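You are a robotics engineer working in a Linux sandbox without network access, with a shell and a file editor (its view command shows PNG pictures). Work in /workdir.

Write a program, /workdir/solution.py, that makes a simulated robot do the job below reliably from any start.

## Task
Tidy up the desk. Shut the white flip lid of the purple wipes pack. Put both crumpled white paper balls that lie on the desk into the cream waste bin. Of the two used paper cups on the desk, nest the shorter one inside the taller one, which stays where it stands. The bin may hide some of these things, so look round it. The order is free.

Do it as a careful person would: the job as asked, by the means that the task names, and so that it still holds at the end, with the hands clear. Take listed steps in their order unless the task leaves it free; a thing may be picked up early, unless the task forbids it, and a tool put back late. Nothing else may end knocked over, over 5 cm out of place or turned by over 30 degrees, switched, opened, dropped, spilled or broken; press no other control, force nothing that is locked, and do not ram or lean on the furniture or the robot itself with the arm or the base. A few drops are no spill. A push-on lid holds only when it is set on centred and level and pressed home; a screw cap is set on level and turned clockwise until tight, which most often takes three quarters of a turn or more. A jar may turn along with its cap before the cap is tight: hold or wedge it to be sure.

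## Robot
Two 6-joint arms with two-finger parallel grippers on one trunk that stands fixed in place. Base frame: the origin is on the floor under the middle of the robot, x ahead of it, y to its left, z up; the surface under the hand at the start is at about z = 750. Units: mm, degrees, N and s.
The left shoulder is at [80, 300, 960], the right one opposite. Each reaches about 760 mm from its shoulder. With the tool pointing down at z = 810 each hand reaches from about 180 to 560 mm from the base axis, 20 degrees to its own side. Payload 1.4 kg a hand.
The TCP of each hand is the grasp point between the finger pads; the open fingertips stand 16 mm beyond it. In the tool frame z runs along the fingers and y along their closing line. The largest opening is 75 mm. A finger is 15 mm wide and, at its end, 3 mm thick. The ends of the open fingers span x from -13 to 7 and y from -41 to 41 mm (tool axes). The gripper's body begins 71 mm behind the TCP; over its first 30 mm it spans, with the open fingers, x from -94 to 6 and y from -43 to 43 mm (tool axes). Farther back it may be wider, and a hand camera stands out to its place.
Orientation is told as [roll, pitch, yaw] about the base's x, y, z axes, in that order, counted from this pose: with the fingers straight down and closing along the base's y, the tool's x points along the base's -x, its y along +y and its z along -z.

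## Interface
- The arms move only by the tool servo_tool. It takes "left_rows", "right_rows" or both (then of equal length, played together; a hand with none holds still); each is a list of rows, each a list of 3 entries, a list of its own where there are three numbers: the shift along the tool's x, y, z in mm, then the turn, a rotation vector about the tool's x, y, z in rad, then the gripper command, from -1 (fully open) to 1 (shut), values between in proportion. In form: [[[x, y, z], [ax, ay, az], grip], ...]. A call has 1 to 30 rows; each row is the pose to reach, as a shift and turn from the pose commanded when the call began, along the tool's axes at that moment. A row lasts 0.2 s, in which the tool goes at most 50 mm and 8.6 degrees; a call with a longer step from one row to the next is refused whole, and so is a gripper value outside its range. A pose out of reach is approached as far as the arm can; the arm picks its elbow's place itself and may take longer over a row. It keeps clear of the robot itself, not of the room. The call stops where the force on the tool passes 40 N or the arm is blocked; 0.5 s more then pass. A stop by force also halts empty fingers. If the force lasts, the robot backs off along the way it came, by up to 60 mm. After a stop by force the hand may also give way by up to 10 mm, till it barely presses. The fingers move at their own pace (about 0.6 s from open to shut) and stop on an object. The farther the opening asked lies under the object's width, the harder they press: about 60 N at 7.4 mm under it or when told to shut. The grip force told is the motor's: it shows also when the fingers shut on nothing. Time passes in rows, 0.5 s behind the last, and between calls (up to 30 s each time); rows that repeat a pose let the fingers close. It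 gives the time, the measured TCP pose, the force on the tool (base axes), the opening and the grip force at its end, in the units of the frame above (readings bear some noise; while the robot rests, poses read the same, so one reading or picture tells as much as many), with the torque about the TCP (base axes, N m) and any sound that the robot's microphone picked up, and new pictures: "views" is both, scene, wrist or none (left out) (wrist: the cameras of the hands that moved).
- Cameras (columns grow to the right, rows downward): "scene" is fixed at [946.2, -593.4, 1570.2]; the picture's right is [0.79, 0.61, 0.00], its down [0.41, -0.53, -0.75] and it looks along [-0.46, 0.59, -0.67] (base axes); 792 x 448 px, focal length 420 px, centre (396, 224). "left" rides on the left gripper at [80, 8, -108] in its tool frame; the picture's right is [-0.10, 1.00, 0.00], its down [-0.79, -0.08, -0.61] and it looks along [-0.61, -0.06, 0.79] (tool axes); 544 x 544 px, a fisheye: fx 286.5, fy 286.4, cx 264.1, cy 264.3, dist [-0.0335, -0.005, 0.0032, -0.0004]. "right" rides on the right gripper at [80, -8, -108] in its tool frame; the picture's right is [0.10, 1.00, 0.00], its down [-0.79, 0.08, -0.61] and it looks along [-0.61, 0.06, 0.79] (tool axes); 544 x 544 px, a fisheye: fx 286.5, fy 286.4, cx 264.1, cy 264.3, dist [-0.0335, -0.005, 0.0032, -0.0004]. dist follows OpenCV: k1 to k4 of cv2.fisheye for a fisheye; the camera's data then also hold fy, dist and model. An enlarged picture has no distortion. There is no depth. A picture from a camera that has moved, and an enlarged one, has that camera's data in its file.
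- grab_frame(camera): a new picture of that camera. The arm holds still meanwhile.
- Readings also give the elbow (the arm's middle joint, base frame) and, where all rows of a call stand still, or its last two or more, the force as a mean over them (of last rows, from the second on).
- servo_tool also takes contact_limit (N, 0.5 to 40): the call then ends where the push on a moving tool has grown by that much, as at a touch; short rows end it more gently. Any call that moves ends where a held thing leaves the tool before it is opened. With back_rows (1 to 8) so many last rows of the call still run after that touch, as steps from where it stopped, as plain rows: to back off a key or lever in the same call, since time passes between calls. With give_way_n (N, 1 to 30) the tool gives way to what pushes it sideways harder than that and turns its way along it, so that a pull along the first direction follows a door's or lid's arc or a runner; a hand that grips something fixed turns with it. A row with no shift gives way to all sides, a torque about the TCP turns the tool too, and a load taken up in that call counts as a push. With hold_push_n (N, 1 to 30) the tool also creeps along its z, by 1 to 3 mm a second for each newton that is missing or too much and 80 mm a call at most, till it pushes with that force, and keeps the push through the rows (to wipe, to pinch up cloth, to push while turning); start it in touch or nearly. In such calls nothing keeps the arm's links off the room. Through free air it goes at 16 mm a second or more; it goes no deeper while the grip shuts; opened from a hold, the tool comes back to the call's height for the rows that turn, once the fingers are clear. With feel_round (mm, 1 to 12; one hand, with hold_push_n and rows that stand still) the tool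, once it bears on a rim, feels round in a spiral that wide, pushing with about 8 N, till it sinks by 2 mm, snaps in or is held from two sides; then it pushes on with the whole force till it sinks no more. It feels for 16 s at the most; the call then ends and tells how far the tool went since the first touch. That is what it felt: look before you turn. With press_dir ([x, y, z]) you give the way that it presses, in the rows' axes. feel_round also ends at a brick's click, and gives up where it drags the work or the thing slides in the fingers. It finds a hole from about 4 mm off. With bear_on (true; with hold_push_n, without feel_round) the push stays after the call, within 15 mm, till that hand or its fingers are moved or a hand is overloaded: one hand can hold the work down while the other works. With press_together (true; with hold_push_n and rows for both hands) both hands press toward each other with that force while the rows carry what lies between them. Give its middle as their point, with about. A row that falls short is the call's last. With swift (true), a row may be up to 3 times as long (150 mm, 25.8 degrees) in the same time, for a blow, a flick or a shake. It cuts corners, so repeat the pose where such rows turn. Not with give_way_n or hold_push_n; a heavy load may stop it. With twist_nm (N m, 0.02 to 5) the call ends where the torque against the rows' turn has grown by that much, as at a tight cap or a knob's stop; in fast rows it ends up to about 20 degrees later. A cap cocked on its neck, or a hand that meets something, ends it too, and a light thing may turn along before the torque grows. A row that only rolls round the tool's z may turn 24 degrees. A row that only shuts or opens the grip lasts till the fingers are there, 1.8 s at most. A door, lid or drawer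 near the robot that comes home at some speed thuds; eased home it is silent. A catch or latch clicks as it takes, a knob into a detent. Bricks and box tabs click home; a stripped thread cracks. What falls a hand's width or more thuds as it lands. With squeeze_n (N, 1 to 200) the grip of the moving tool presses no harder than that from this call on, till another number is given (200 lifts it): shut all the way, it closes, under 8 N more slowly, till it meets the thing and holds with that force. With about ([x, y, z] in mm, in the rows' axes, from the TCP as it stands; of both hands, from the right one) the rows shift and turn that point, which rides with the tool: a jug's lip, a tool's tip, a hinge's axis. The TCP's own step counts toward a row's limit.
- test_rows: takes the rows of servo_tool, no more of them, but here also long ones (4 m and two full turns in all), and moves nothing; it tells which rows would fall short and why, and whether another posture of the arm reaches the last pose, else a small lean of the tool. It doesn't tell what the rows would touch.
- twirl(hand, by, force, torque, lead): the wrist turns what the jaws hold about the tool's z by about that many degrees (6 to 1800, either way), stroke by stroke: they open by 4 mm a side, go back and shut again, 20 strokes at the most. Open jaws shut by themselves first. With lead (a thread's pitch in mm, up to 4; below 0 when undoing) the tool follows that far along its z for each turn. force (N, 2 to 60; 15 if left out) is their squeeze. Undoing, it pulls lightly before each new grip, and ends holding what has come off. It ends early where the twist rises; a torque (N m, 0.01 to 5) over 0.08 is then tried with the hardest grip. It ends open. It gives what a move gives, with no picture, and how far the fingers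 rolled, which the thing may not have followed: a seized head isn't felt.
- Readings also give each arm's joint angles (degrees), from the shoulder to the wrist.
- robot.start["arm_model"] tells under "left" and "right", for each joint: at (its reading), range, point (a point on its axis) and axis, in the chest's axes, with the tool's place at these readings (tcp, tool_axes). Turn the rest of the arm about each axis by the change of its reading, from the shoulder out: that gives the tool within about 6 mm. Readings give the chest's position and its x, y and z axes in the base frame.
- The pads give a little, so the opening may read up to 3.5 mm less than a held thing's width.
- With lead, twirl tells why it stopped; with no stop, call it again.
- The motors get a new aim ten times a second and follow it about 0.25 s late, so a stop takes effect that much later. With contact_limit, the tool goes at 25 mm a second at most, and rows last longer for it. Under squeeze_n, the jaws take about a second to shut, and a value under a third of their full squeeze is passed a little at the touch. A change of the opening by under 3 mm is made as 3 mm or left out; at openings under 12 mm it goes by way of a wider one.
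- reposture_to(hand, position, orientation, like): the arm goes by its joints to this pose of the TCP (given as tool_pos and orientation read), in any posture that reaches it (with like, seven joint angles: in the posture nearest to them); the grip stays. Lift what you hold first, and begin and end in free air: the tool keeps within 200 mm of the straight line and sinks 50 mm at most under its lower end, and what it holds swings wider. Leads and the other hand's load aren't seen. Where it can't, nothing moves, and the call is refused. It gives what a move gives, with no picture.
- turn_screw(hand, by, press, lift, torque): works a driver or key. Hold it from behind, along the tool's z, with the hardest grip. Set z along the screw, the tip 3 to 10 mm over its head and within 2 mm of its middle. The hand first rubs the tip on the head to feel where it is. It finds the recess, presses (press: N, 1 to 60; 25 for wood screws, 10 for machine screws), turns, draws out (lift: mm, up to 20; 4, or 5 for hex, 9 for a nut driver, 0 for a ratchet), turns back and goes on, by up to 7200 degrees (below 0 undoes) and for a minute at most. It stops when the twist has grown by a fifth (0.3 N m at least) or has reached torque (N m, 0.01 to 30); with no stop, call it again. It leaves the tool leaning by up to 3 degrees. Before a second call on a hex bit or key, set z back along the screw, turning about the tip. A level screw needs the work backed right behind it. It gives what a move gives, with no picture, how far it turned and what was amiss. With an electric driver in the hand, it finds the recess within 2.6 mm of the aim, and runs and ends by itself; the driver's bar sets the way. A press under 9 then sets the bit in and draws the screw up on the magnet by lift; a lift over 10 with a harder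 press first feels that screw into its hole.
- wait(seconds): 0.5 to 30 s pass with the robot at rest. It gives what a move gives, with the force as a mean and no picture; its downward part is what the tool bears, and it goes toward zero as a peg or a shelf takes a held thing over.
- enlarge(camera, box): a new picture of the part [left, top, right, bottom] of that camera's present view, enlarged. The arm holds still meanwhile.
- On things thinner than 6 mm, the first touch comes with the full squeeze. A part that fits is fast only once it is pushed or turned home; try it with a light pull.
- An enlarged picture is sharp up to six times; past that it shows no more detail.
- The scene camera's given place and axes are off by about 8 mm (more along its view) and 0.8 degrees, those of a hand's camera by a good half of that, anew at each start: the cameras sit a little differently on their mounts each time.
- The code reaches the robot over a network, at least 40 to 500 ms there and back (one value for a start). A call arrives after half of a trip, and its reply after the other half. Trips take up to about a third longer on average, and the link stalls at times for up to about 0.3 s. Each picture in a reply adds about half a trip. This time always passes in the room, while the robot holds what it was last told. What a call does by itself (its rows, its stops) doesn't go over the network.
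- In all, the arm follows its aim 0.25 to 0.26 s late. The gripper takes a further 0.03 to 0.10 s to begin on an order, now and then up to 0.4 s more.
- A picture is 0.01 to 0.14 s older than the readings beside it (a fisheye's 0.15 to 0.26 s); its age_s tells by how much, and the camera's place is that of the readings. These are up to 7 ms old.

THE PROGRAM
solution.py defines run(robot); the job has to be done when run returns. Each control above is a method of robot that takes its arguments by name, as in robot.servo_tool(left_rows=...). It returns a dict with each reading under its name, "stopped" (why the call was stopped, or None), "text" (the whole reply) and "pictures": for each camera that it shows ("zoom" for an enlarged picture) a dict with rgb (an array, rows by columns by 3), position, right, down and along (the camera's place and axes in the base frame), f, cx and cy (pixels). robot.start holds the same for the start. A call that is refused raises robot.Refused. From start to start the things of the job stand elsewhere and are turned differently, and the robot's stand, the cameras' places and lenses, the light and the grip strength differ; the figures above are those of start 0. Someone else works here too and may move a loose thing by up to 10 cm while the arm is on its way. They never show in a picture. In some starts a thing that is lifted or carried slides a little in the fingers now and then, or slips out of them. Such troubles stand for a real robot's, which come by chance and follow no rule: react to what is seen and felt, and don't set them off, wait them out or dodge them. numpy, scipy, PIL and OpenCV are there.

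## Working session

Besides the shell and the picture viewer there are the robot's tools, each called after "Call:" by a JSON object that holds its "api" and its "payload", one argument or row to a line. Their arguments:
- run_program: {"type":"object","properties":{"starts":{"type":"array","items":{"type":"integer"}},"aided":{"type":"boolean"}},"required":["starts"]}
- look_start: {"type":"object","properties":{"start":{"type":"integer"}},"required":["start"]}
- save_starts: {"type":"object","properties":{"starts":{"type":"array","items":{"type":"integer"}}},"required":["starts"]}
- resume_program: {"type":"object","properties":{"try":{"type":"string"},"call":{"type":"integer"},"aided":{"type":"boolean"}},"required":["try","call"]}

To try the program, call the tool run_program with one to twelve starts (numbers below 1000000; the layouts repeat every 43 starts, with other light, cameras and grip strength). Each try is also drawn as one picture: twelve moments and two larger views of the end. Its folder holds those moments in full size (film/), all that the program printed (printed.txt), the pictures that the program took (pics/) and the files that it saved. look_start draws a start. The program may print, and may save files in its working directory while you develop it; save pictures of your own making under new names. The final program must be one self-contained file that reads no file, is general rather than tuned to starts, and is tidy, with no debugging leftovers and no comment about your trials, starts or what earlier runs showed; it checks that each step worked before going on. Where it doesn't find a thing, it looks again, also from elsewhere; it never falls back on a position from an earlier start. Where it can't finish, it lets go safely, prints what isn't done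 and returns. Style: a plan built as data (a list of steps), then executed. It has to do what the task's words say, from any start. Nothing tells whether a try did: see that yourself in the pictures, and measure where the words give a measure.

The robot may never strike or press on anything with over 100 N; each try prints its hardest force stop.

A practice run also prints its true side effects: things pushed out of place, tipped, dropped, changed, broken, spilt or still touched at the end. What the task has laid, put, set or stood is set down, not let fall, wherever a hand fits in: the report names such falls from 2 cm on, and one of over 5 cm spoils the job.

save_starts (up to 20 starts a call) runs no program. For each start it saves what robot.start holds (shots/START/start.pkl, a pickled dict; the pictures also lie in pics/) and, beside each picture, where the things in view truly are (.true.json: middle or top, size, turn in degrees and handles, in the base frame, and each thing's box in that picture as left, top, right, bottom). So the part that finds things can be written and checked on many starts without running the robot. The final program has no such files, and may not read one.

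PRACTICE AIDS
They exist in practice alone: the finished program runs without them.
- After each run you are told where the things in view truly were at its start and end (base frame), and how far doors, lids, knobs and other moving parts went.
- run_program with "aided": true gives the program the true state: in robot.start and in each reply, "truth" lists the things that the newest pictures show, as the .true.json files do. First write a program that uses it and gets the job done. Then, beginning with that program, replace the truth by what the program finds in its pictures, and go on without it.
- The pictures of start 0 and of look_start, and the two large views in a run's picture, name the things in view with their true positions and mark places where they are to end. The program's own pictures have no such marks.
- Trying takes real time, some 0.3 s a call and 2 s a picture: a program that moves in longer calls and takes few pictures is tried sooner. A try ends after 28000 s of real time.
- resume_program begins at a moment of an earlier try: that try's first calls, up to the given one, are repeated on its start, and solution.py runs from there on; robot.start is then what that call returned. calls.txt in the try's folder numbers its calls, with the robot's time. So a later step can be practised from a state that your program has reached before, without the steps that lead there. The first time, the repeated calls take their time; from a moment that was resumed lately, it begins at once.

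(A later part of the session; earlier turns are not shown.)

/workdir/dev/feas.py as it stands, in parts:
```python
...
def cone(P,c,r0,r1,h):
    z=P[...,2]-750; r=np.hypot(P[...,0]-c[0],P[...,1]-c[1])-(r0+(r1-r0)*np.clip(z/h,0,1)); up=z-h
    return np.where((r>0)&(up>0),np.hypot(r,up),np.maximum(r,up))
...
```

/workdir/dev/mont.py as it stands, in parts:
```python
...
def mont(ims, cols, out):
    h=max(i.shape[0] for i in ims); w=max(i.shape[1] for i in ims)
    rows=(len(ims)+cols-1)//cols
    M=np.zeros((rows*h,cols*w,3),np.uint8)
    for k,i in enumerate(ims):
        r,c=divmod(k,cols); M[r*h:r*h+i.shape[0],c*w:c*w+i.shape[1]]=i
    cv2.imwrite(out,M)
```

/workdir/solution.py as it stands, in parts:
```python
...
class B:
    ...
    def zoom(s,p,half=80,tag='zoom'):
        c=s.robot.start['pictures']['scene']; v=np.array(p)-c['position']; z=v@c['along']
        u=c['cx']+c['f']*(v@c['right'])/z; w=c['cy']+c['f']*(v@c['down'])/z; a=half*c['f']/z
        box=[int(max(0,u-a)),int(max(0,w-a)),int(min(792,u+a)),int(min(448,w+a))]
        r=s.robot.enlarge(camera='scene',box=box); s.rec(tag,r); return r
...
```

```bash
mkdir -p /workdir/src; cd /workdir; cat > src/10_head.py <<'E'
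"""Tidy the desk: shut the wipes lid, bin both paper balls, nest the paper cups.

All places are kept in the desk frame, which is the base frame as the scene camera sees it.
Each arm learns where its hand truly is in that frame by matching the grain of the desk between
its own camera and the scene camera.  Units: mm, degrees, N.
"""
from collections import namedtuple
from dataclasses import dataclass, field
from functools import cached_property

import cv2
import numpy as np
from scipy.ndimage import map_coordinates
from scipy.optimize import least_squares
from scipy.spatial.transform import Rotation

DESK = 750.0
UP = np.array([0.0, 0.0, 1.0])
WORK_AREA = np.array([[290.0, -590.0], [910.0, 450.0]])

# Cups and bin are open cones: radii of the foot, of the wall's top and of the rim's crest.
Cone = namedtuple("Cone", "foot wall rim bead height")
SHORT_CUP = Cone(foot=25.5, wall=34.5, rim=35.5, bead=1.5, height=98.0)
TALL_CUP = Cone(foot=25.5, wall=34.5, rim=35.5, bead=1.5, height=115.0)
BIN = Cone(foot=92.0, wall=114.0, rim=116.0, bead=5.0, height=255.0)


class Failed(Exception):
    """A step did not work out; it may be tried again."""


# ---------------------------------------------------------------- geometry

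def rot(axis, angle):
    """Rotation matrices about a coordinate axis (0, 1, 2), for one angle or an array of them."""
    angle = np.radians(np.asarray(angle, float))
    i, j = (axis + 1) % 3, (axis + 2) % 3
    matrix = np.zeros(angle.shape + (3, 3))
    matrix[..., axis, axis] = 1
    matrix[..., i, i] = matrix[..., j, j] = np.cos(angle)
    matrix[..., j, i] = np.sin(angle)
    matrix[..., i, j] = -np.sin(angle)
    return matrix


def turn(vector):
    return Rotation.from_rotvec(vector, degrees=True).as_matrix()


def turn_of(matrix):
    return Rotation.from_matrix(matrix).as_rotvec(degrees=True)


def attitude(yaw, tilt, roll=0.0):
    """Tool axes for fingers that head along yaw, are tilted up from straight down, and rolled."""
    return rot(2, yaw) @ rot(1, 180.0 - np.asarray(tilt, float)) @ rot(2, roll)


def heading(yaw):
    return rot(2, yaw)[..., 0]


def bearing(vector):
    return np.degrees(np.arctan2(vector[..., 1], vector[..., 0]))


def apply(matrix, vector):
    return (matrix @ np.asarray(vector, float)[..., None])[..., 0]


def norm(vector):
    return np.linalg.norm(vector, axis=-1)


def unit(vector):
    return vector / (norm(vector)[..., None] + 1e-12)


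def grid(*axes):
    """All combinations of the given values, one a row."""
    return np.stack(np.meshgrid(*axes, indexing="ij"), -1).reshape(-1, len(axes)).astype(float)


def span(reach, step):
    return np.arange(-(reach // step), reach // step + 1) * step


def at_height(place, height):
    return np.array([place[0], place[1], DESK + height])


def blur(image, sigma):
    return cv2.GaussianBlur(image, (0, 0), sigma)


def disc(radius):
    size = 2 * max(int(round(radius)), 1) + 1
    return cv2.getStructuringElement(cv2.MORPH_ELLIPSE, (size, size))

E
cat > src/20_view.py <<'E'

# ---------------------------------------------------------------- pictures

class View:
    """A picture, the pose of its camera in the desk frame, and which of its pixels are of use."""

    def __init__(self, picture, position=None, axes=None):
        self.lens = picture
        self.rgb = picture["rgb"].astype(np.float32)
        self.fisheye = picture.get("model") == "fisheye"
        self.centre = np.array([picture["cx"], picture["cy"]], float)
        self.focal = float(picture["f"])
        if position is None:
            position = picture["position"]
            axes = Rotation.from_matrix(np.c_[picture["right"], picture["down"], picture["along"]]).as_matrix()
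        self.position, self.axes = np.array(position, float), axes
        self.usable = np.zeros(self.rgb.shape[:2], np.uint8)
        self.usable[2:-2, 2:-2] = 1
        if self.fisheye:
            rows, columns = np.indices(self.usable.shape)
            self.usable[np.hypot(columns - self.centre[0], rows - self.centre[1]) > 1.07 * self.focal] = 0
        self.wood = np.zeros(3, np.float32)

    def _distortion(self, angle):
        return 1 + sum(k * angle ** (2 * n + 2) for n, k in enumerate(self.lens["dist"]))

    def pixels(self, local):
        """Pixels of points that are given in the camera's axes."""
        if not self.fisheye:
            return self.centre + self.focal * local[..., :2] / np.maximum(local[..., 2:], 1e-3)
        off_axis = norm(local[..., :2]) + 1e-9
        angle = np.minimum(np.arctan2(off_axis, local[..., 2]), 1.5)
        return self.centre + self.focal * local[..., :2] * (angle * self._distortion(angle) / off_axis)[..., None]

    def project(self, points):
        return self.pixels((points - self.position) @ self.axes)

    def rays(self, pixels):
        flat = (np.asarray(pixels, float) - self.centre) / self.focal
        radius = norm(flat)[..., None] + 1e-9
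        angle = np.arctan(radius)
        if self.fisheye:
            for _ in range(6):
                angle = radius / self._distortion(angle)
        return np.concatenate([flat / radius * np.sin(angle), np.cos(angle)], -1) @ self.axes.T

    def on_plane(self, pixels, height):
        rays = self.rays(pixels)
        return self.position + rays * (DESK + height - self.position[2]) / np.minimum(rays[..., 2:], -1e-3)

    def scale(self, point):
        """Pixels a millimetre at that point."""
        offset = point - self.position
        return self.focal / (norm(offset) if self.fisheye else np.maximum(offset @ self.axes[:, 2], 1.0))

    def sees(self, points):
        return sample(self.usable, self.project(points), order=0) > 0

    def from_above(self, image, corner, shape, height, step):
        """An image of this view laid on a level plane: rows run along x, columns along y."""
        points = grid(corner[0] + step * np.arange(shape[0]), corner[1] + step * np.arange(shape[1]), [DESK + height])
        pixels = self.project(points).reshape(*shape, 2).clip(-9, 9999).astype(np.float32)
        return cv2.remap(image.astype(np.float32), pixels[..., 0], pixels[..., 1], cv2.INTER_LINEAR)

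    def outline_mask(self, points):
        """The pixels within the convex outline of those points."""
        mask = np.zeros_like(self.usable)
        hull = cv2.convexHull(self.project(points).clip(-3000, 3000).round().astype(np.int32))
        return cv2.fillConvexPoly(mask, hull, 1)

    def hide_spheres(self, centres, radii):
        for pixel, size in zip(self.project(centres), radii * self.scale(centres)):
            if np.abs(pixel).max() < 9000 and size < 2000:
                cv2.circle(self.usable, (int(pixel[0]), int(pixel[1])), int(size) + 1, 0, -1)

    @cached_property
    def _colour(self):
        red, green, blue = np.moveaxis(np.log(blur(self.rgb, 1.1) + 2), -1, 0)
        return np.dstack([red - blue, green - (red + blue) / 2, (red + green + blue) / 3])

    @cached_property
    def light(self):
        return np.log(blur(self.rgb.mean(2), 0.6) + 4)

    @cached_property
    def colour(self):
        """Warmth, greenness and brightness, as logarithms and counted from the desk's own."""
        return self._colour - self.wood

    def wood_colour(self):
        """The colour of the desk as this camera shows it: the commonest warm one on the work area."""
        points = grid(*[np.arange(low, high, 8) for low, high in WORK_AREA.T], [DESK])
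        pixels = self.project(points[self.sees(points)]).round().astype(int)
        colours = self._colour[pixels[:, 1], pixels[:, 0]]
        colours = colours[colours[:, 2] > np.median(colours[:, 2]) - 0.5]
        colours = colours[colours[:, 0] > np.percentile(colours[:, 0], 75) - 0.1]
        colours = colours[colours[:, 1] < np.percentile(colours[:, 1], 35) + 0.025]
        return np.median(colours, 0)

    @cached_property
    def bare(self):
        """The pixels that show the bare desk."""
        warmth, green, bright = np.moveaxis(blur(self.colour, 1.0), -1, 0)
        return (warmth > -0.14) & (np.abs(green) < 0.036) & (bright > -1.0) & (self.usable > 0)


def sample(image, pixels, order=1):
    return map_coordinates(image, [pixels[..., 1], pixels[..., 0]], order=order, mode="nearest")


class DeskMap:
    """The grain of the desk from above, a millimetre a cell, gathered from the scene camera."""

    CORNER, SHAPE = np.array([100, -850]), (1050, 1550)
    WINDOW, PATCH, SEARCH, WARP = 440, 40, 48, 24

    def __init__(self):
        self.grain = np.zeros(self.SHAPE, np.float32)
        self.detail = np.zeros(self.SHAPE, np.float32)

    @staticmethod
    def grain_of(view, corner, shape):
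        known = view.from_above(view.bare, corner, shape, 0, 1) > 0.99
        if view.fisheye:
            points = grid(corner[0] + np.arange(shape[0]), corner[1] + np.arange(shape[1]), [DESK])
            smear = norm(points - view.position) ** 2 / (view.position[2] - DESK) / view.focal
            known &= smear.reshape(shape) < 2.5
        known = cv2.morphologyEx(known.astype(np.uint8), cv2.MORPH_CLOSE, disc(1))
        known = cv2.erode(known, disc(3)).astype(np.float32)

        def smooth(image, sigma):
            return blur(image * known, sigma) / (blur(known, sigma) + 1e-4)

        light = view.from_above(view.light, corner, shape, 0, 1)
        grain = smooth(light, 1.0) - smooth(light, 5.0)
        return known * grain / (np.sqrt(smooth(grain * grain, 12.0)) + 0.004), known > 0

    def add(self, view):
        rows, columns = view.usable.shape
        corners = view.on_plane(grid([0, columns], [0, rows]), 0)[:, :2] - self.CORNER
        low = np.clip(corners.min(0), 0, np.subtract(self.SHAPE, 20)).astype(int)
        high = np.clip(corners.max(0), low + 20, self.SHAPE).astype(int)
        part = np.s_[low[0]:high[0], low[1]:high[1]]
        grain, known = self.grain_of(view, self.CORNER + low, tuple(high - low))
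        better = known & (self.detail[part] < view.focal)
        self.grain[part][better] = grain[better]
        self.detail[part][better] = view.focal

    def register(self, view, doubt):
        """The shift and turn that put a hand camera right, with their covariance, or None.

        doubt is the covariance of the view's present pose."""
        size, patch, search, warp = self.WINDOW, self.PATCH, self.SEARCH, self.WARP
        look = view.axes[:, 2] - 0.5 * view.axes[:, 1]
        middle = view.position[:2] + look[:2] / max(-look[2], 0.6) * (view.position[2] - DESK)
        low = np.clip(middle - size / 2 - self.CORNER, search, np.subtract(self.SHAPE, size + search)).astype(int)
        part = np.s_[low[0] - search:low[0] + size + search, low[1] - search:low[1] + size + search]
        mapped, corner = self.grain[part], self.CORNER + low
        grain, known = self.grain_of(view, corner, (size, size))
        cells = [(i, j) for i in range(0, size, patch) for j in range(0, size, patch)
                 if known[i:i + patch, j:j + patch].mean() > 0.25]
        if len(cells) < 5:
            return None

        def landing(change, points):
            rays, origin = (points - view.position) @ turn(change[3:]).T, view.position + change[:3]
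            return origin[:2] + rays[:, :2] * (DESK - origin[2]) / rays[:, 2:]

        wide = patch + 2 * search
        matches = [np.pad(cv2.matchTemplate(mapped[i:i + wide, j:j + wide], grain[i:i + patch, j:j + patch],
                                            cv2.TM_CCORR), warp) for i, j in cells]
        centres = np.c_[corner + np.array(cells) + patch / 2, np.full(len(cells), DESK)]
        guesses = []
        count = 200 if doubt[4, 4] < 1 else 1500
        for change in np.random.default_rng(0).multivariate_normal(np.zeros(6), 1.5 * doubt, count):
            moves = landing(change, centres) - centres[:, :2]
            usual = np.median(moves, 0)
            shifts = np.clip(moves - usual, -warp, warp).round().astype(int) + warp
            total = sum(m[i:i + 2 * search + 1, j:j + 2 * search + 1] for m, (i, j) in zip(matches, shifts))
            change[:2] += np.subtract(np.unravel_index(total.argmax(), total.shape), search) - usual
            guesses.append((total.max(), change))

        cell = np.argwhere(known[::2, ::3]) * [2, 3]
        points, values = np.c_[corner + cell, np.full(len(cell), DESK)], grain[cell[:, 0], cell[:, 1]]
        layers = np.dstack([mapped, *np.gradient(mapped), self.detail[part] > 0]).astype(np.float32)
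        prior = np.linalg.inv(9 * doubt)

        def refine(change):
            for _ in range(25):
                landed = landing(change, points)
                where = (landed - corner + search).astype(np.float32)[None]
                found = cv2.remap(layers, where[..., 1], where[..., 0], cv2.INTER_LINEAR)[0]
                shared = found[:, 3] > 0.99
                if shared.sum() < 800:
                    return 0.0, change, None
                slopes = np.stack([((landing(change + nudge, points) - landed) * found[:, 1:3]).sum(1) / 1e-3
                                   for nudge in 1e-3 * np.eye(6)], 1)[shared]
                seen, expected = values[shared], found[shared, 0]
                gain = seen @ expected / (expected @ expected)
                misfit = seen - gain * expected
                weight = gain / (8 * misfit.var())
                information = gain * weight * slopes.T @ slopes + prior
                change = change + 1.4 * np.linalg.solve(information, weight * slopes.T @ misfit - prior @ change)
            return np.corrcoef(seen, expected)[0, 1], change, np.linalg.inv(information)

        guesses.sort(key=lambda guess: -guess[0])
        likeness, change, covariance = max((refine(guess) for _, guess in guesses[:3]), key=lambda fit: fit[0])
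        return (change, covariance) if likeness > 0.55 else None

E
cat > src/30_find.py <<'E'

# ---------------------------------------------------------------- finding things

def cone_points(cone, foot, lean=np.eye(3), grow=0.0):
    ring = heading(np.arange(0, 360, 12))
    local = np.r_[ring * (cone.foot + grow) - UP * grow, ring * (cone.rim + cone.bead + grow) + UP * (cone.height + grow)]
    return foot + local @ lean.T


def cone_edges(cone, eye):
    """What an eye (in the cone's own axes) sees of it: points, tangents, and which lie on the rim's crest."""
    toward, away = bearing(eye), norm(eye[:2])
    taper = (cone.wall - cone.foot) / cone.height
    points, tangents = [], []

    def arc(angles, radius, height):
        points.append(heading(angles) * radius + UP * height)
        tangents.append(heading(angles + 90))

    from_above = eye[2] - cone.height > 0.2 * away
    if from_above:
        arc(np.arange(0, 360, 9), cone.rim, cone.height - cone.bead / 2)
    elif eye[2] < cone.height - 8:
        arc(toward + span(50, 10), cone.rim + cone.bead / 3, cone.height)
    grazing = (cone.foot + taper * eye[2]) / away
    if grazing < 0.8:
        half = np.degrees(np.arccos(grazing))
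        heights = np.linspace(0.08, 0.82, 14)[:, None] * cone.height
        for side in (-1, 1):
            outward = heading(toward + side * half)
            points.append(outward * (cone.foot + taper * heights) + UP * heights)
            tangents.append(np.tile(-side * unit(UP + taper * outward), (len(heights), 1)))
        arc(toward + (0 if eye[2] > 0 else 180) + np.linspace(-0.75, 0.75, 14) * half, cone.foot, 0)
    points = np.concatenate(points) if points else np.zeros((0, 3))
    tangents = np.concatenate(tangents) if tangents else np.zeros((0, 3))
    return points, tangents, (np.arange(len(points)) < 40) & from_above


def edge_strength(view, pixels, normals, crest, width):
    """How clearly the picture shows a bright line (crest) or a step of light or warmth at these pixels."""
    across = normals * np.where(crest, width, 1.3)[..., None]
    here, inner, outer = (sample(view.light, pixels + k * across) for k in (0, -1, 1))
    warmth = sample(view.colour[..., 0], pixels + across) - sample(view.colour[..., 0], pixels - across)
    line = np.minimum(here - inner, here - outer) + 0.5 * (2 * here - inner - outer)
    return np.where(crest, line, np.hypot(inner - outer, 2.5 * warmth))


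def fit_cone(views, cone, foot, doubt, lean=np.eye(3), hidden=None):
    """Fit a cone to its edges in the views.  Gives its foot, its lean and the share of edges found.

    doubt tells how far it may be off along x, y, z and leaning about x, y; hidden are the points
    of something that stands before it."""
    doubt = np.asarray(doubt, float)
    free = doubt > 0
    masks = [view.usable if hidden is None else view.usable & (1 - view.outline_mask(hidden)) for view in views]

    def pose(change):
        full = np.zeros(5)
        full[free] = change
        return foot + full[:3], turn([full[3], full[4], 0]) @ lean

    def edges(view, change):
        place, axes = pose(change)
        local, tangents, crest = cone_edges(cone, (view.position - place) @ axes)
        points = place + local @ axes.T
        along = unit(view.project(points + 0.1 * tangents @ axes.T) - view.project(points))
        return local, points, along[:, ::-1] * [1, -1], crest, np.maximum(1.9 * cone.bead * view.scale(points), 1.6)

    change = np.zeros(free.sum())
    pixel = 1 / max(view.scale(foot + UP * cone.height / 2) for view in views)
    shifts = grid(*[span(reach, max(1.3 * pixel, reach / 12)) for reach in doubt[:3]])
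    total = np.zeros(len(shifts))
    for view, mask in zip(views, masks):
        _, points, normals, crest, width = edges(view, change)
        pixels = view.project(points + shifts[:, None])
        strength = edge_strength(view, pixels, normals, crest, width).clip(-0.05, 0.2)
        total += np.where(sample(mask, pixels, order=0) > 0, strength, 0.05).sum(1)
    change[:free[:3].sum()] = shifts[total.argmax()][free[:3]]

    share = 0.0
    for reach in (6, 4, 2.5, 2) if free[3:].any() else (3, 2, 2):
        found, offsets, tried = [], span(reach, 0.2), 0
        for view, mask in zip(views, masks):
            local, points, normals, crest, width = edges(view, change)
            pixels = view.project(points)[:, None] + offsets[:, None] * normals[:, None]
            strength = edge_strength(view, pixels, normals[:, None], crest[:, None], width[:, None])
            best = strength.argmax(1)
            seen = sample(mask, pixels, order=0).min(1) > 0
            keep = seen & (strength.max(1) > 0.05) & (best > 0) & (best < len(offsets) - 1)
            found.append((view, local[keep], normals[keep], pixels[np.arange(len(best)), best][keep]))
            tried += seen.sum()

        def misfit(trial):
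            place, axes = pose(trial)
            gaps = [((view.project(place + local @ axes.T) - pixels) * normals).sum(1)
                    for view, local, normals, pixels in found]
            return np.concatenate(gaps + [trial / doubt[free]])

        fit = least_squares(misfit, change, loss="cauchy", f_scale=0.7)
        change = fit.x
        share = (np.abs(fit.fun[:-len(change)]) < 1.0).sum() / max(tried, 36)
    return (*pose(change), share)


def peaks(score, apart, count, least):
    """The cells of the highest peaks of a score map."""
    score, found = score.astype(np.float32), []
    while len(found) < count and score.max() > least:
        i, j = np.unravel_index(score.argmax(), score.shape)
        found.append(np.array([i, j]))
        cv2.circle(score, (int(j), int(i)), int(apart), float(least), -1)
    return found


def rim_candidates(view, cone, count):
    """Feet of cones whose rim, a bright ring, seems to show in the view."""
    step = cone.bead
    margin = int(cone.rim / step) + 5
    inner = ((WORK_AREA[1] - WORK_AREA[0]) / step).astype(int)
    plane = (WORK_AREA[0] - margin * step, tuple(inner + 2 * margin), cone.height, step)
    light = view.from_above(blur(view.light, max(0.4 * step * view.scale(at_height(WORK_AREA.mean(0), 0)), 0.3)), *plane)
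    known = view.from_above(view.usable, *plane) > 0.99
    score = np.zeros(inner, np.float32)
    for outward in heading(np.arange(0, 360, 7.5))[:, :2]:
        corners = [margin + np.round(outward * (cone.rim / step + k)).astype(int) for k in (-2.6, 0, 2.6)]
        parts = [np.s_[i:i + inner[0], j:j + inner[1]] for i, j in corners]
        inside, crest, outside = (light[part] for part in parts)
        score += np.minimum(crest - inside, crest - outside).clip(-0.04, 0.1) * (known[parts[0]] & known[parts[2]]) / 48
    return [at_height(WORK_AREA[0] + step * cell, 0) for cell in peaks(score, cone.rim / step, count, 0.015)]


def share_inside(view, points, pixels_wanted):
    inside = (view.outline_mask(points) & view.usable) > 0
    return pixels_wanted[inside].mean() if inside.any() else 0.0


def find_bin(view):
    """The foot of the cream bin, or None."""
    warmth, green, _ = np.moveaxis(view.colour, -1, 0)
    cream = (green > 0.025) & (warmth > -0.22)
    fits = [fit_cone([view], BIN, foot, [10, 10, 0, 0, 0]) for foot in rim_candidates(view, BIN, 4)]
    fits = [(share, foot) for foot, _, share in fits
            if share > 0.35 and share_inside(view, cone_points(BIN, foot), cream) > 0.7]
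    return max(fits, key=lambda fit: fit[0])[1] if fits else None

E
cat > dev/build.sh <<'E'
#!/bin/bash
# build.sh [tail files]: solution.py = src/* + tails ; dev/sol.py = src/* only
cd /workdir; cat src/*.py > dev/sol.py; cat src/*.py "$@" > solution.py; python3 -m py_compile solution.py
E
chmod +x dev/build.sh; dev/build.sh
cat > dev/t_dims.py <<'E'
import sys,pickle,os
sys.path.insert(0,'/workdir/dev')
from sol import *; from truth import things; from mont import mont; from ov import bright
import sol
np.set_printoptions(precision=1,suppress=True,linewidth=200)
def show(v,cone,foot,lean=np.eye(3),im=None,col=(0,0,255)):
    im=bright(v.lens['rgb']) if im is None else im
    P=foot+cone_edges(cone,(v.position-foot)@lean)[0]@lean.T
    for u in v.project(P): cv2.circle(im,(int(u[0]*8),int(u[1]*8)),5,col,-1,cv2.LINE_AA,3)
    return im
if __name__=='__main__':
  L=pickle.load(open('runs/003_start0/log.pkl','rb')); v=View(L[1][1]['pictures']['zoom'])
  for rf in (23,24,25,25.5,26,27):
    for rw in (33.5,34.5,35.5):
        c=TALL_CUP._replace(foot=rf,wall=rw); f,l,s=fit_cone([v],c,np.array([674,-156,750.]),[25,25,0,0,0]); print(rf,rw,f,round(s,2),end=' | ')
    print()
  f,l,s=fit_cone([v],TALL_CUP,np.array([674,-156,750.]),[25,25,0,0,0]); a=show(v,TALL_CUP,f)[40:420,280:520]
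  ims=[cv2.resize(a,None,fx=2,fy=2)]
  for s in (14,26):
    d=pickle.load(open(f'shots/{s}/start.pkl','rb')); v=View(d['pictures']['scene']); v.wood=v.wood_colour(); f=find_bin(v); print(f)
    u=v.project(f+UP*130).astype(int); ims.append(cv2.resize(show(v,BIN,f)[u[1]-95:u[1]+95,u[0]-80:u[0]+80],None,fx=4,fy=4))
  mont(ims,3,'dev/a.png')
E
python3 dev/t_dims.py
```

```text
23 33.5 [ 678.  -161.7  750. ] 0.37 | 23 34.5 [ 678.  -160.8  750. ] 0.27 | 23 35.5 [ 678.4 -160.2  750. ] 0.22 | 
24 33.5 [ 678.3 -160.9  750. ] 0.28 | 24 34.5 [ 679.  -161.1  750. ] 0.38 | 24 35.5 [ 679.1 -160.7  750. ] 0.34 | 
25 33.5 [ 678.5 -160.1  750. ] 0.33 | 25 34.5 [ 678.7 -159.8  750. ] 0.35 | 25 35.5 [ 679.8 -160.4  750. ] 0.39 | 
25.5 33.5 [ 678.5 -159.8  750. ] 0.32 | 25.5 34.5 [ 679.6 -160.3  750. ] 0.32 | 25.5 35.5 [ 680.  -160.3  750. ] 0.35 | 
26 33.5 [ 680.2 -160.4  750. ] 0.26 | 26 34.5 [ 680.  -160.4  750. ] 0.33 | 26 35.5 [ 680.  -159.9  750. ] 0.29 | 
27 33.5 [ 678.4 -158.7  750. ] 0.33 | 27 34.5 [ 678.4 -158.6  750. ] 0.3 | 27 35.5 [ 679.6 -158.2  750. ] 0.28 | 
NoneTraceback (most recent call last):
  File "/workdir/dev/t_dims.py", line 21, in <module>
    u=v.project(f+UP*130).astype(int); ims.append(cv2.resize(show(v,BIN,f)[u[1]-95:u[1]+95,u[0]-80:u[0]+80],None,fx=4,fy=4))
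                ~^~~~~~~
TypeError: unsupported operand type(s) for +: 'NoneType' and 'float'
```

View /workdir/dev/a.png

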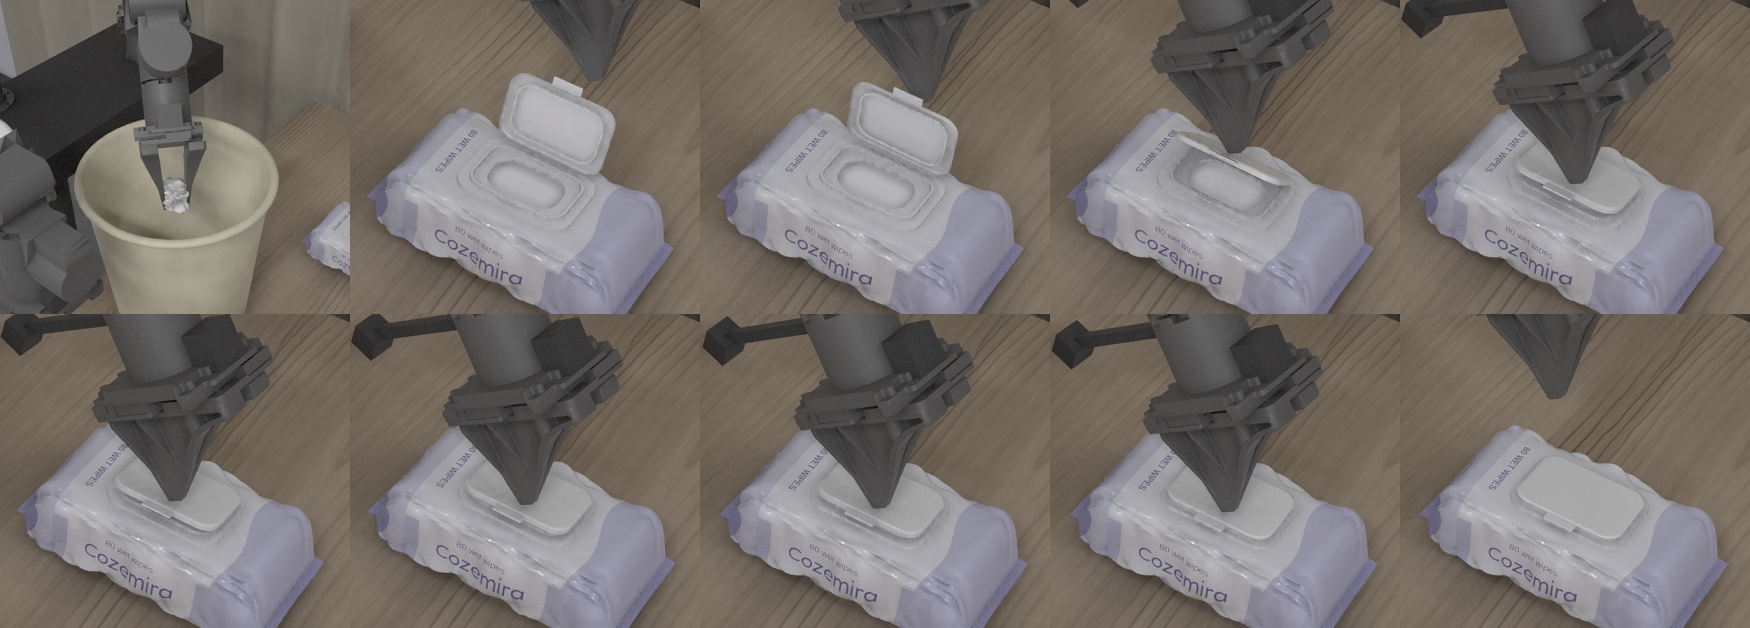

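```bash
cd /workdir; ls; ls dev src runs; wc -l src/*.py dev/*.py
```

```text
__pycache__
dev
pics
runs
shots
solution.py
src
start0
dev:
a.png
ba.py
base.py
build.sh
cam.py
chroma.py
feas.py
feas2.py
fing.py
fitmodel.py
kin.py
m0.png
m10.png
mont.py
ov.py
reg.py
reg0.py
sol.py
t_dims.py
table.py
truth.py

runs:
003_start0
004_start0
004_start43
005_start0
005_start14
005_start26
006_start0
007_start0
007_start14

src:
10_head.py
20_view.py
30_find.py
   99 src/10_head.py
  209 src/20_view.py
  145 src/30_find.py
   72 dev/ba.py
   39 dev/base.py
   52 dev/cam.py
   21 dev/chroma.py
   50 dev/feas.py
   14 dev/feas2.py
   58 dev/fing.py
   39 dev/fitmodel.py
   47 dev/kin.py
    8 dev/mont.py
   17 dev/ov.py
   82 dev/reg.py
   15 dev/reg0.py
  453 dev/sol.py
   22 dev/t_dims.py
   12 dev/table.py
   18 dev/truth.py
 1472 total
```

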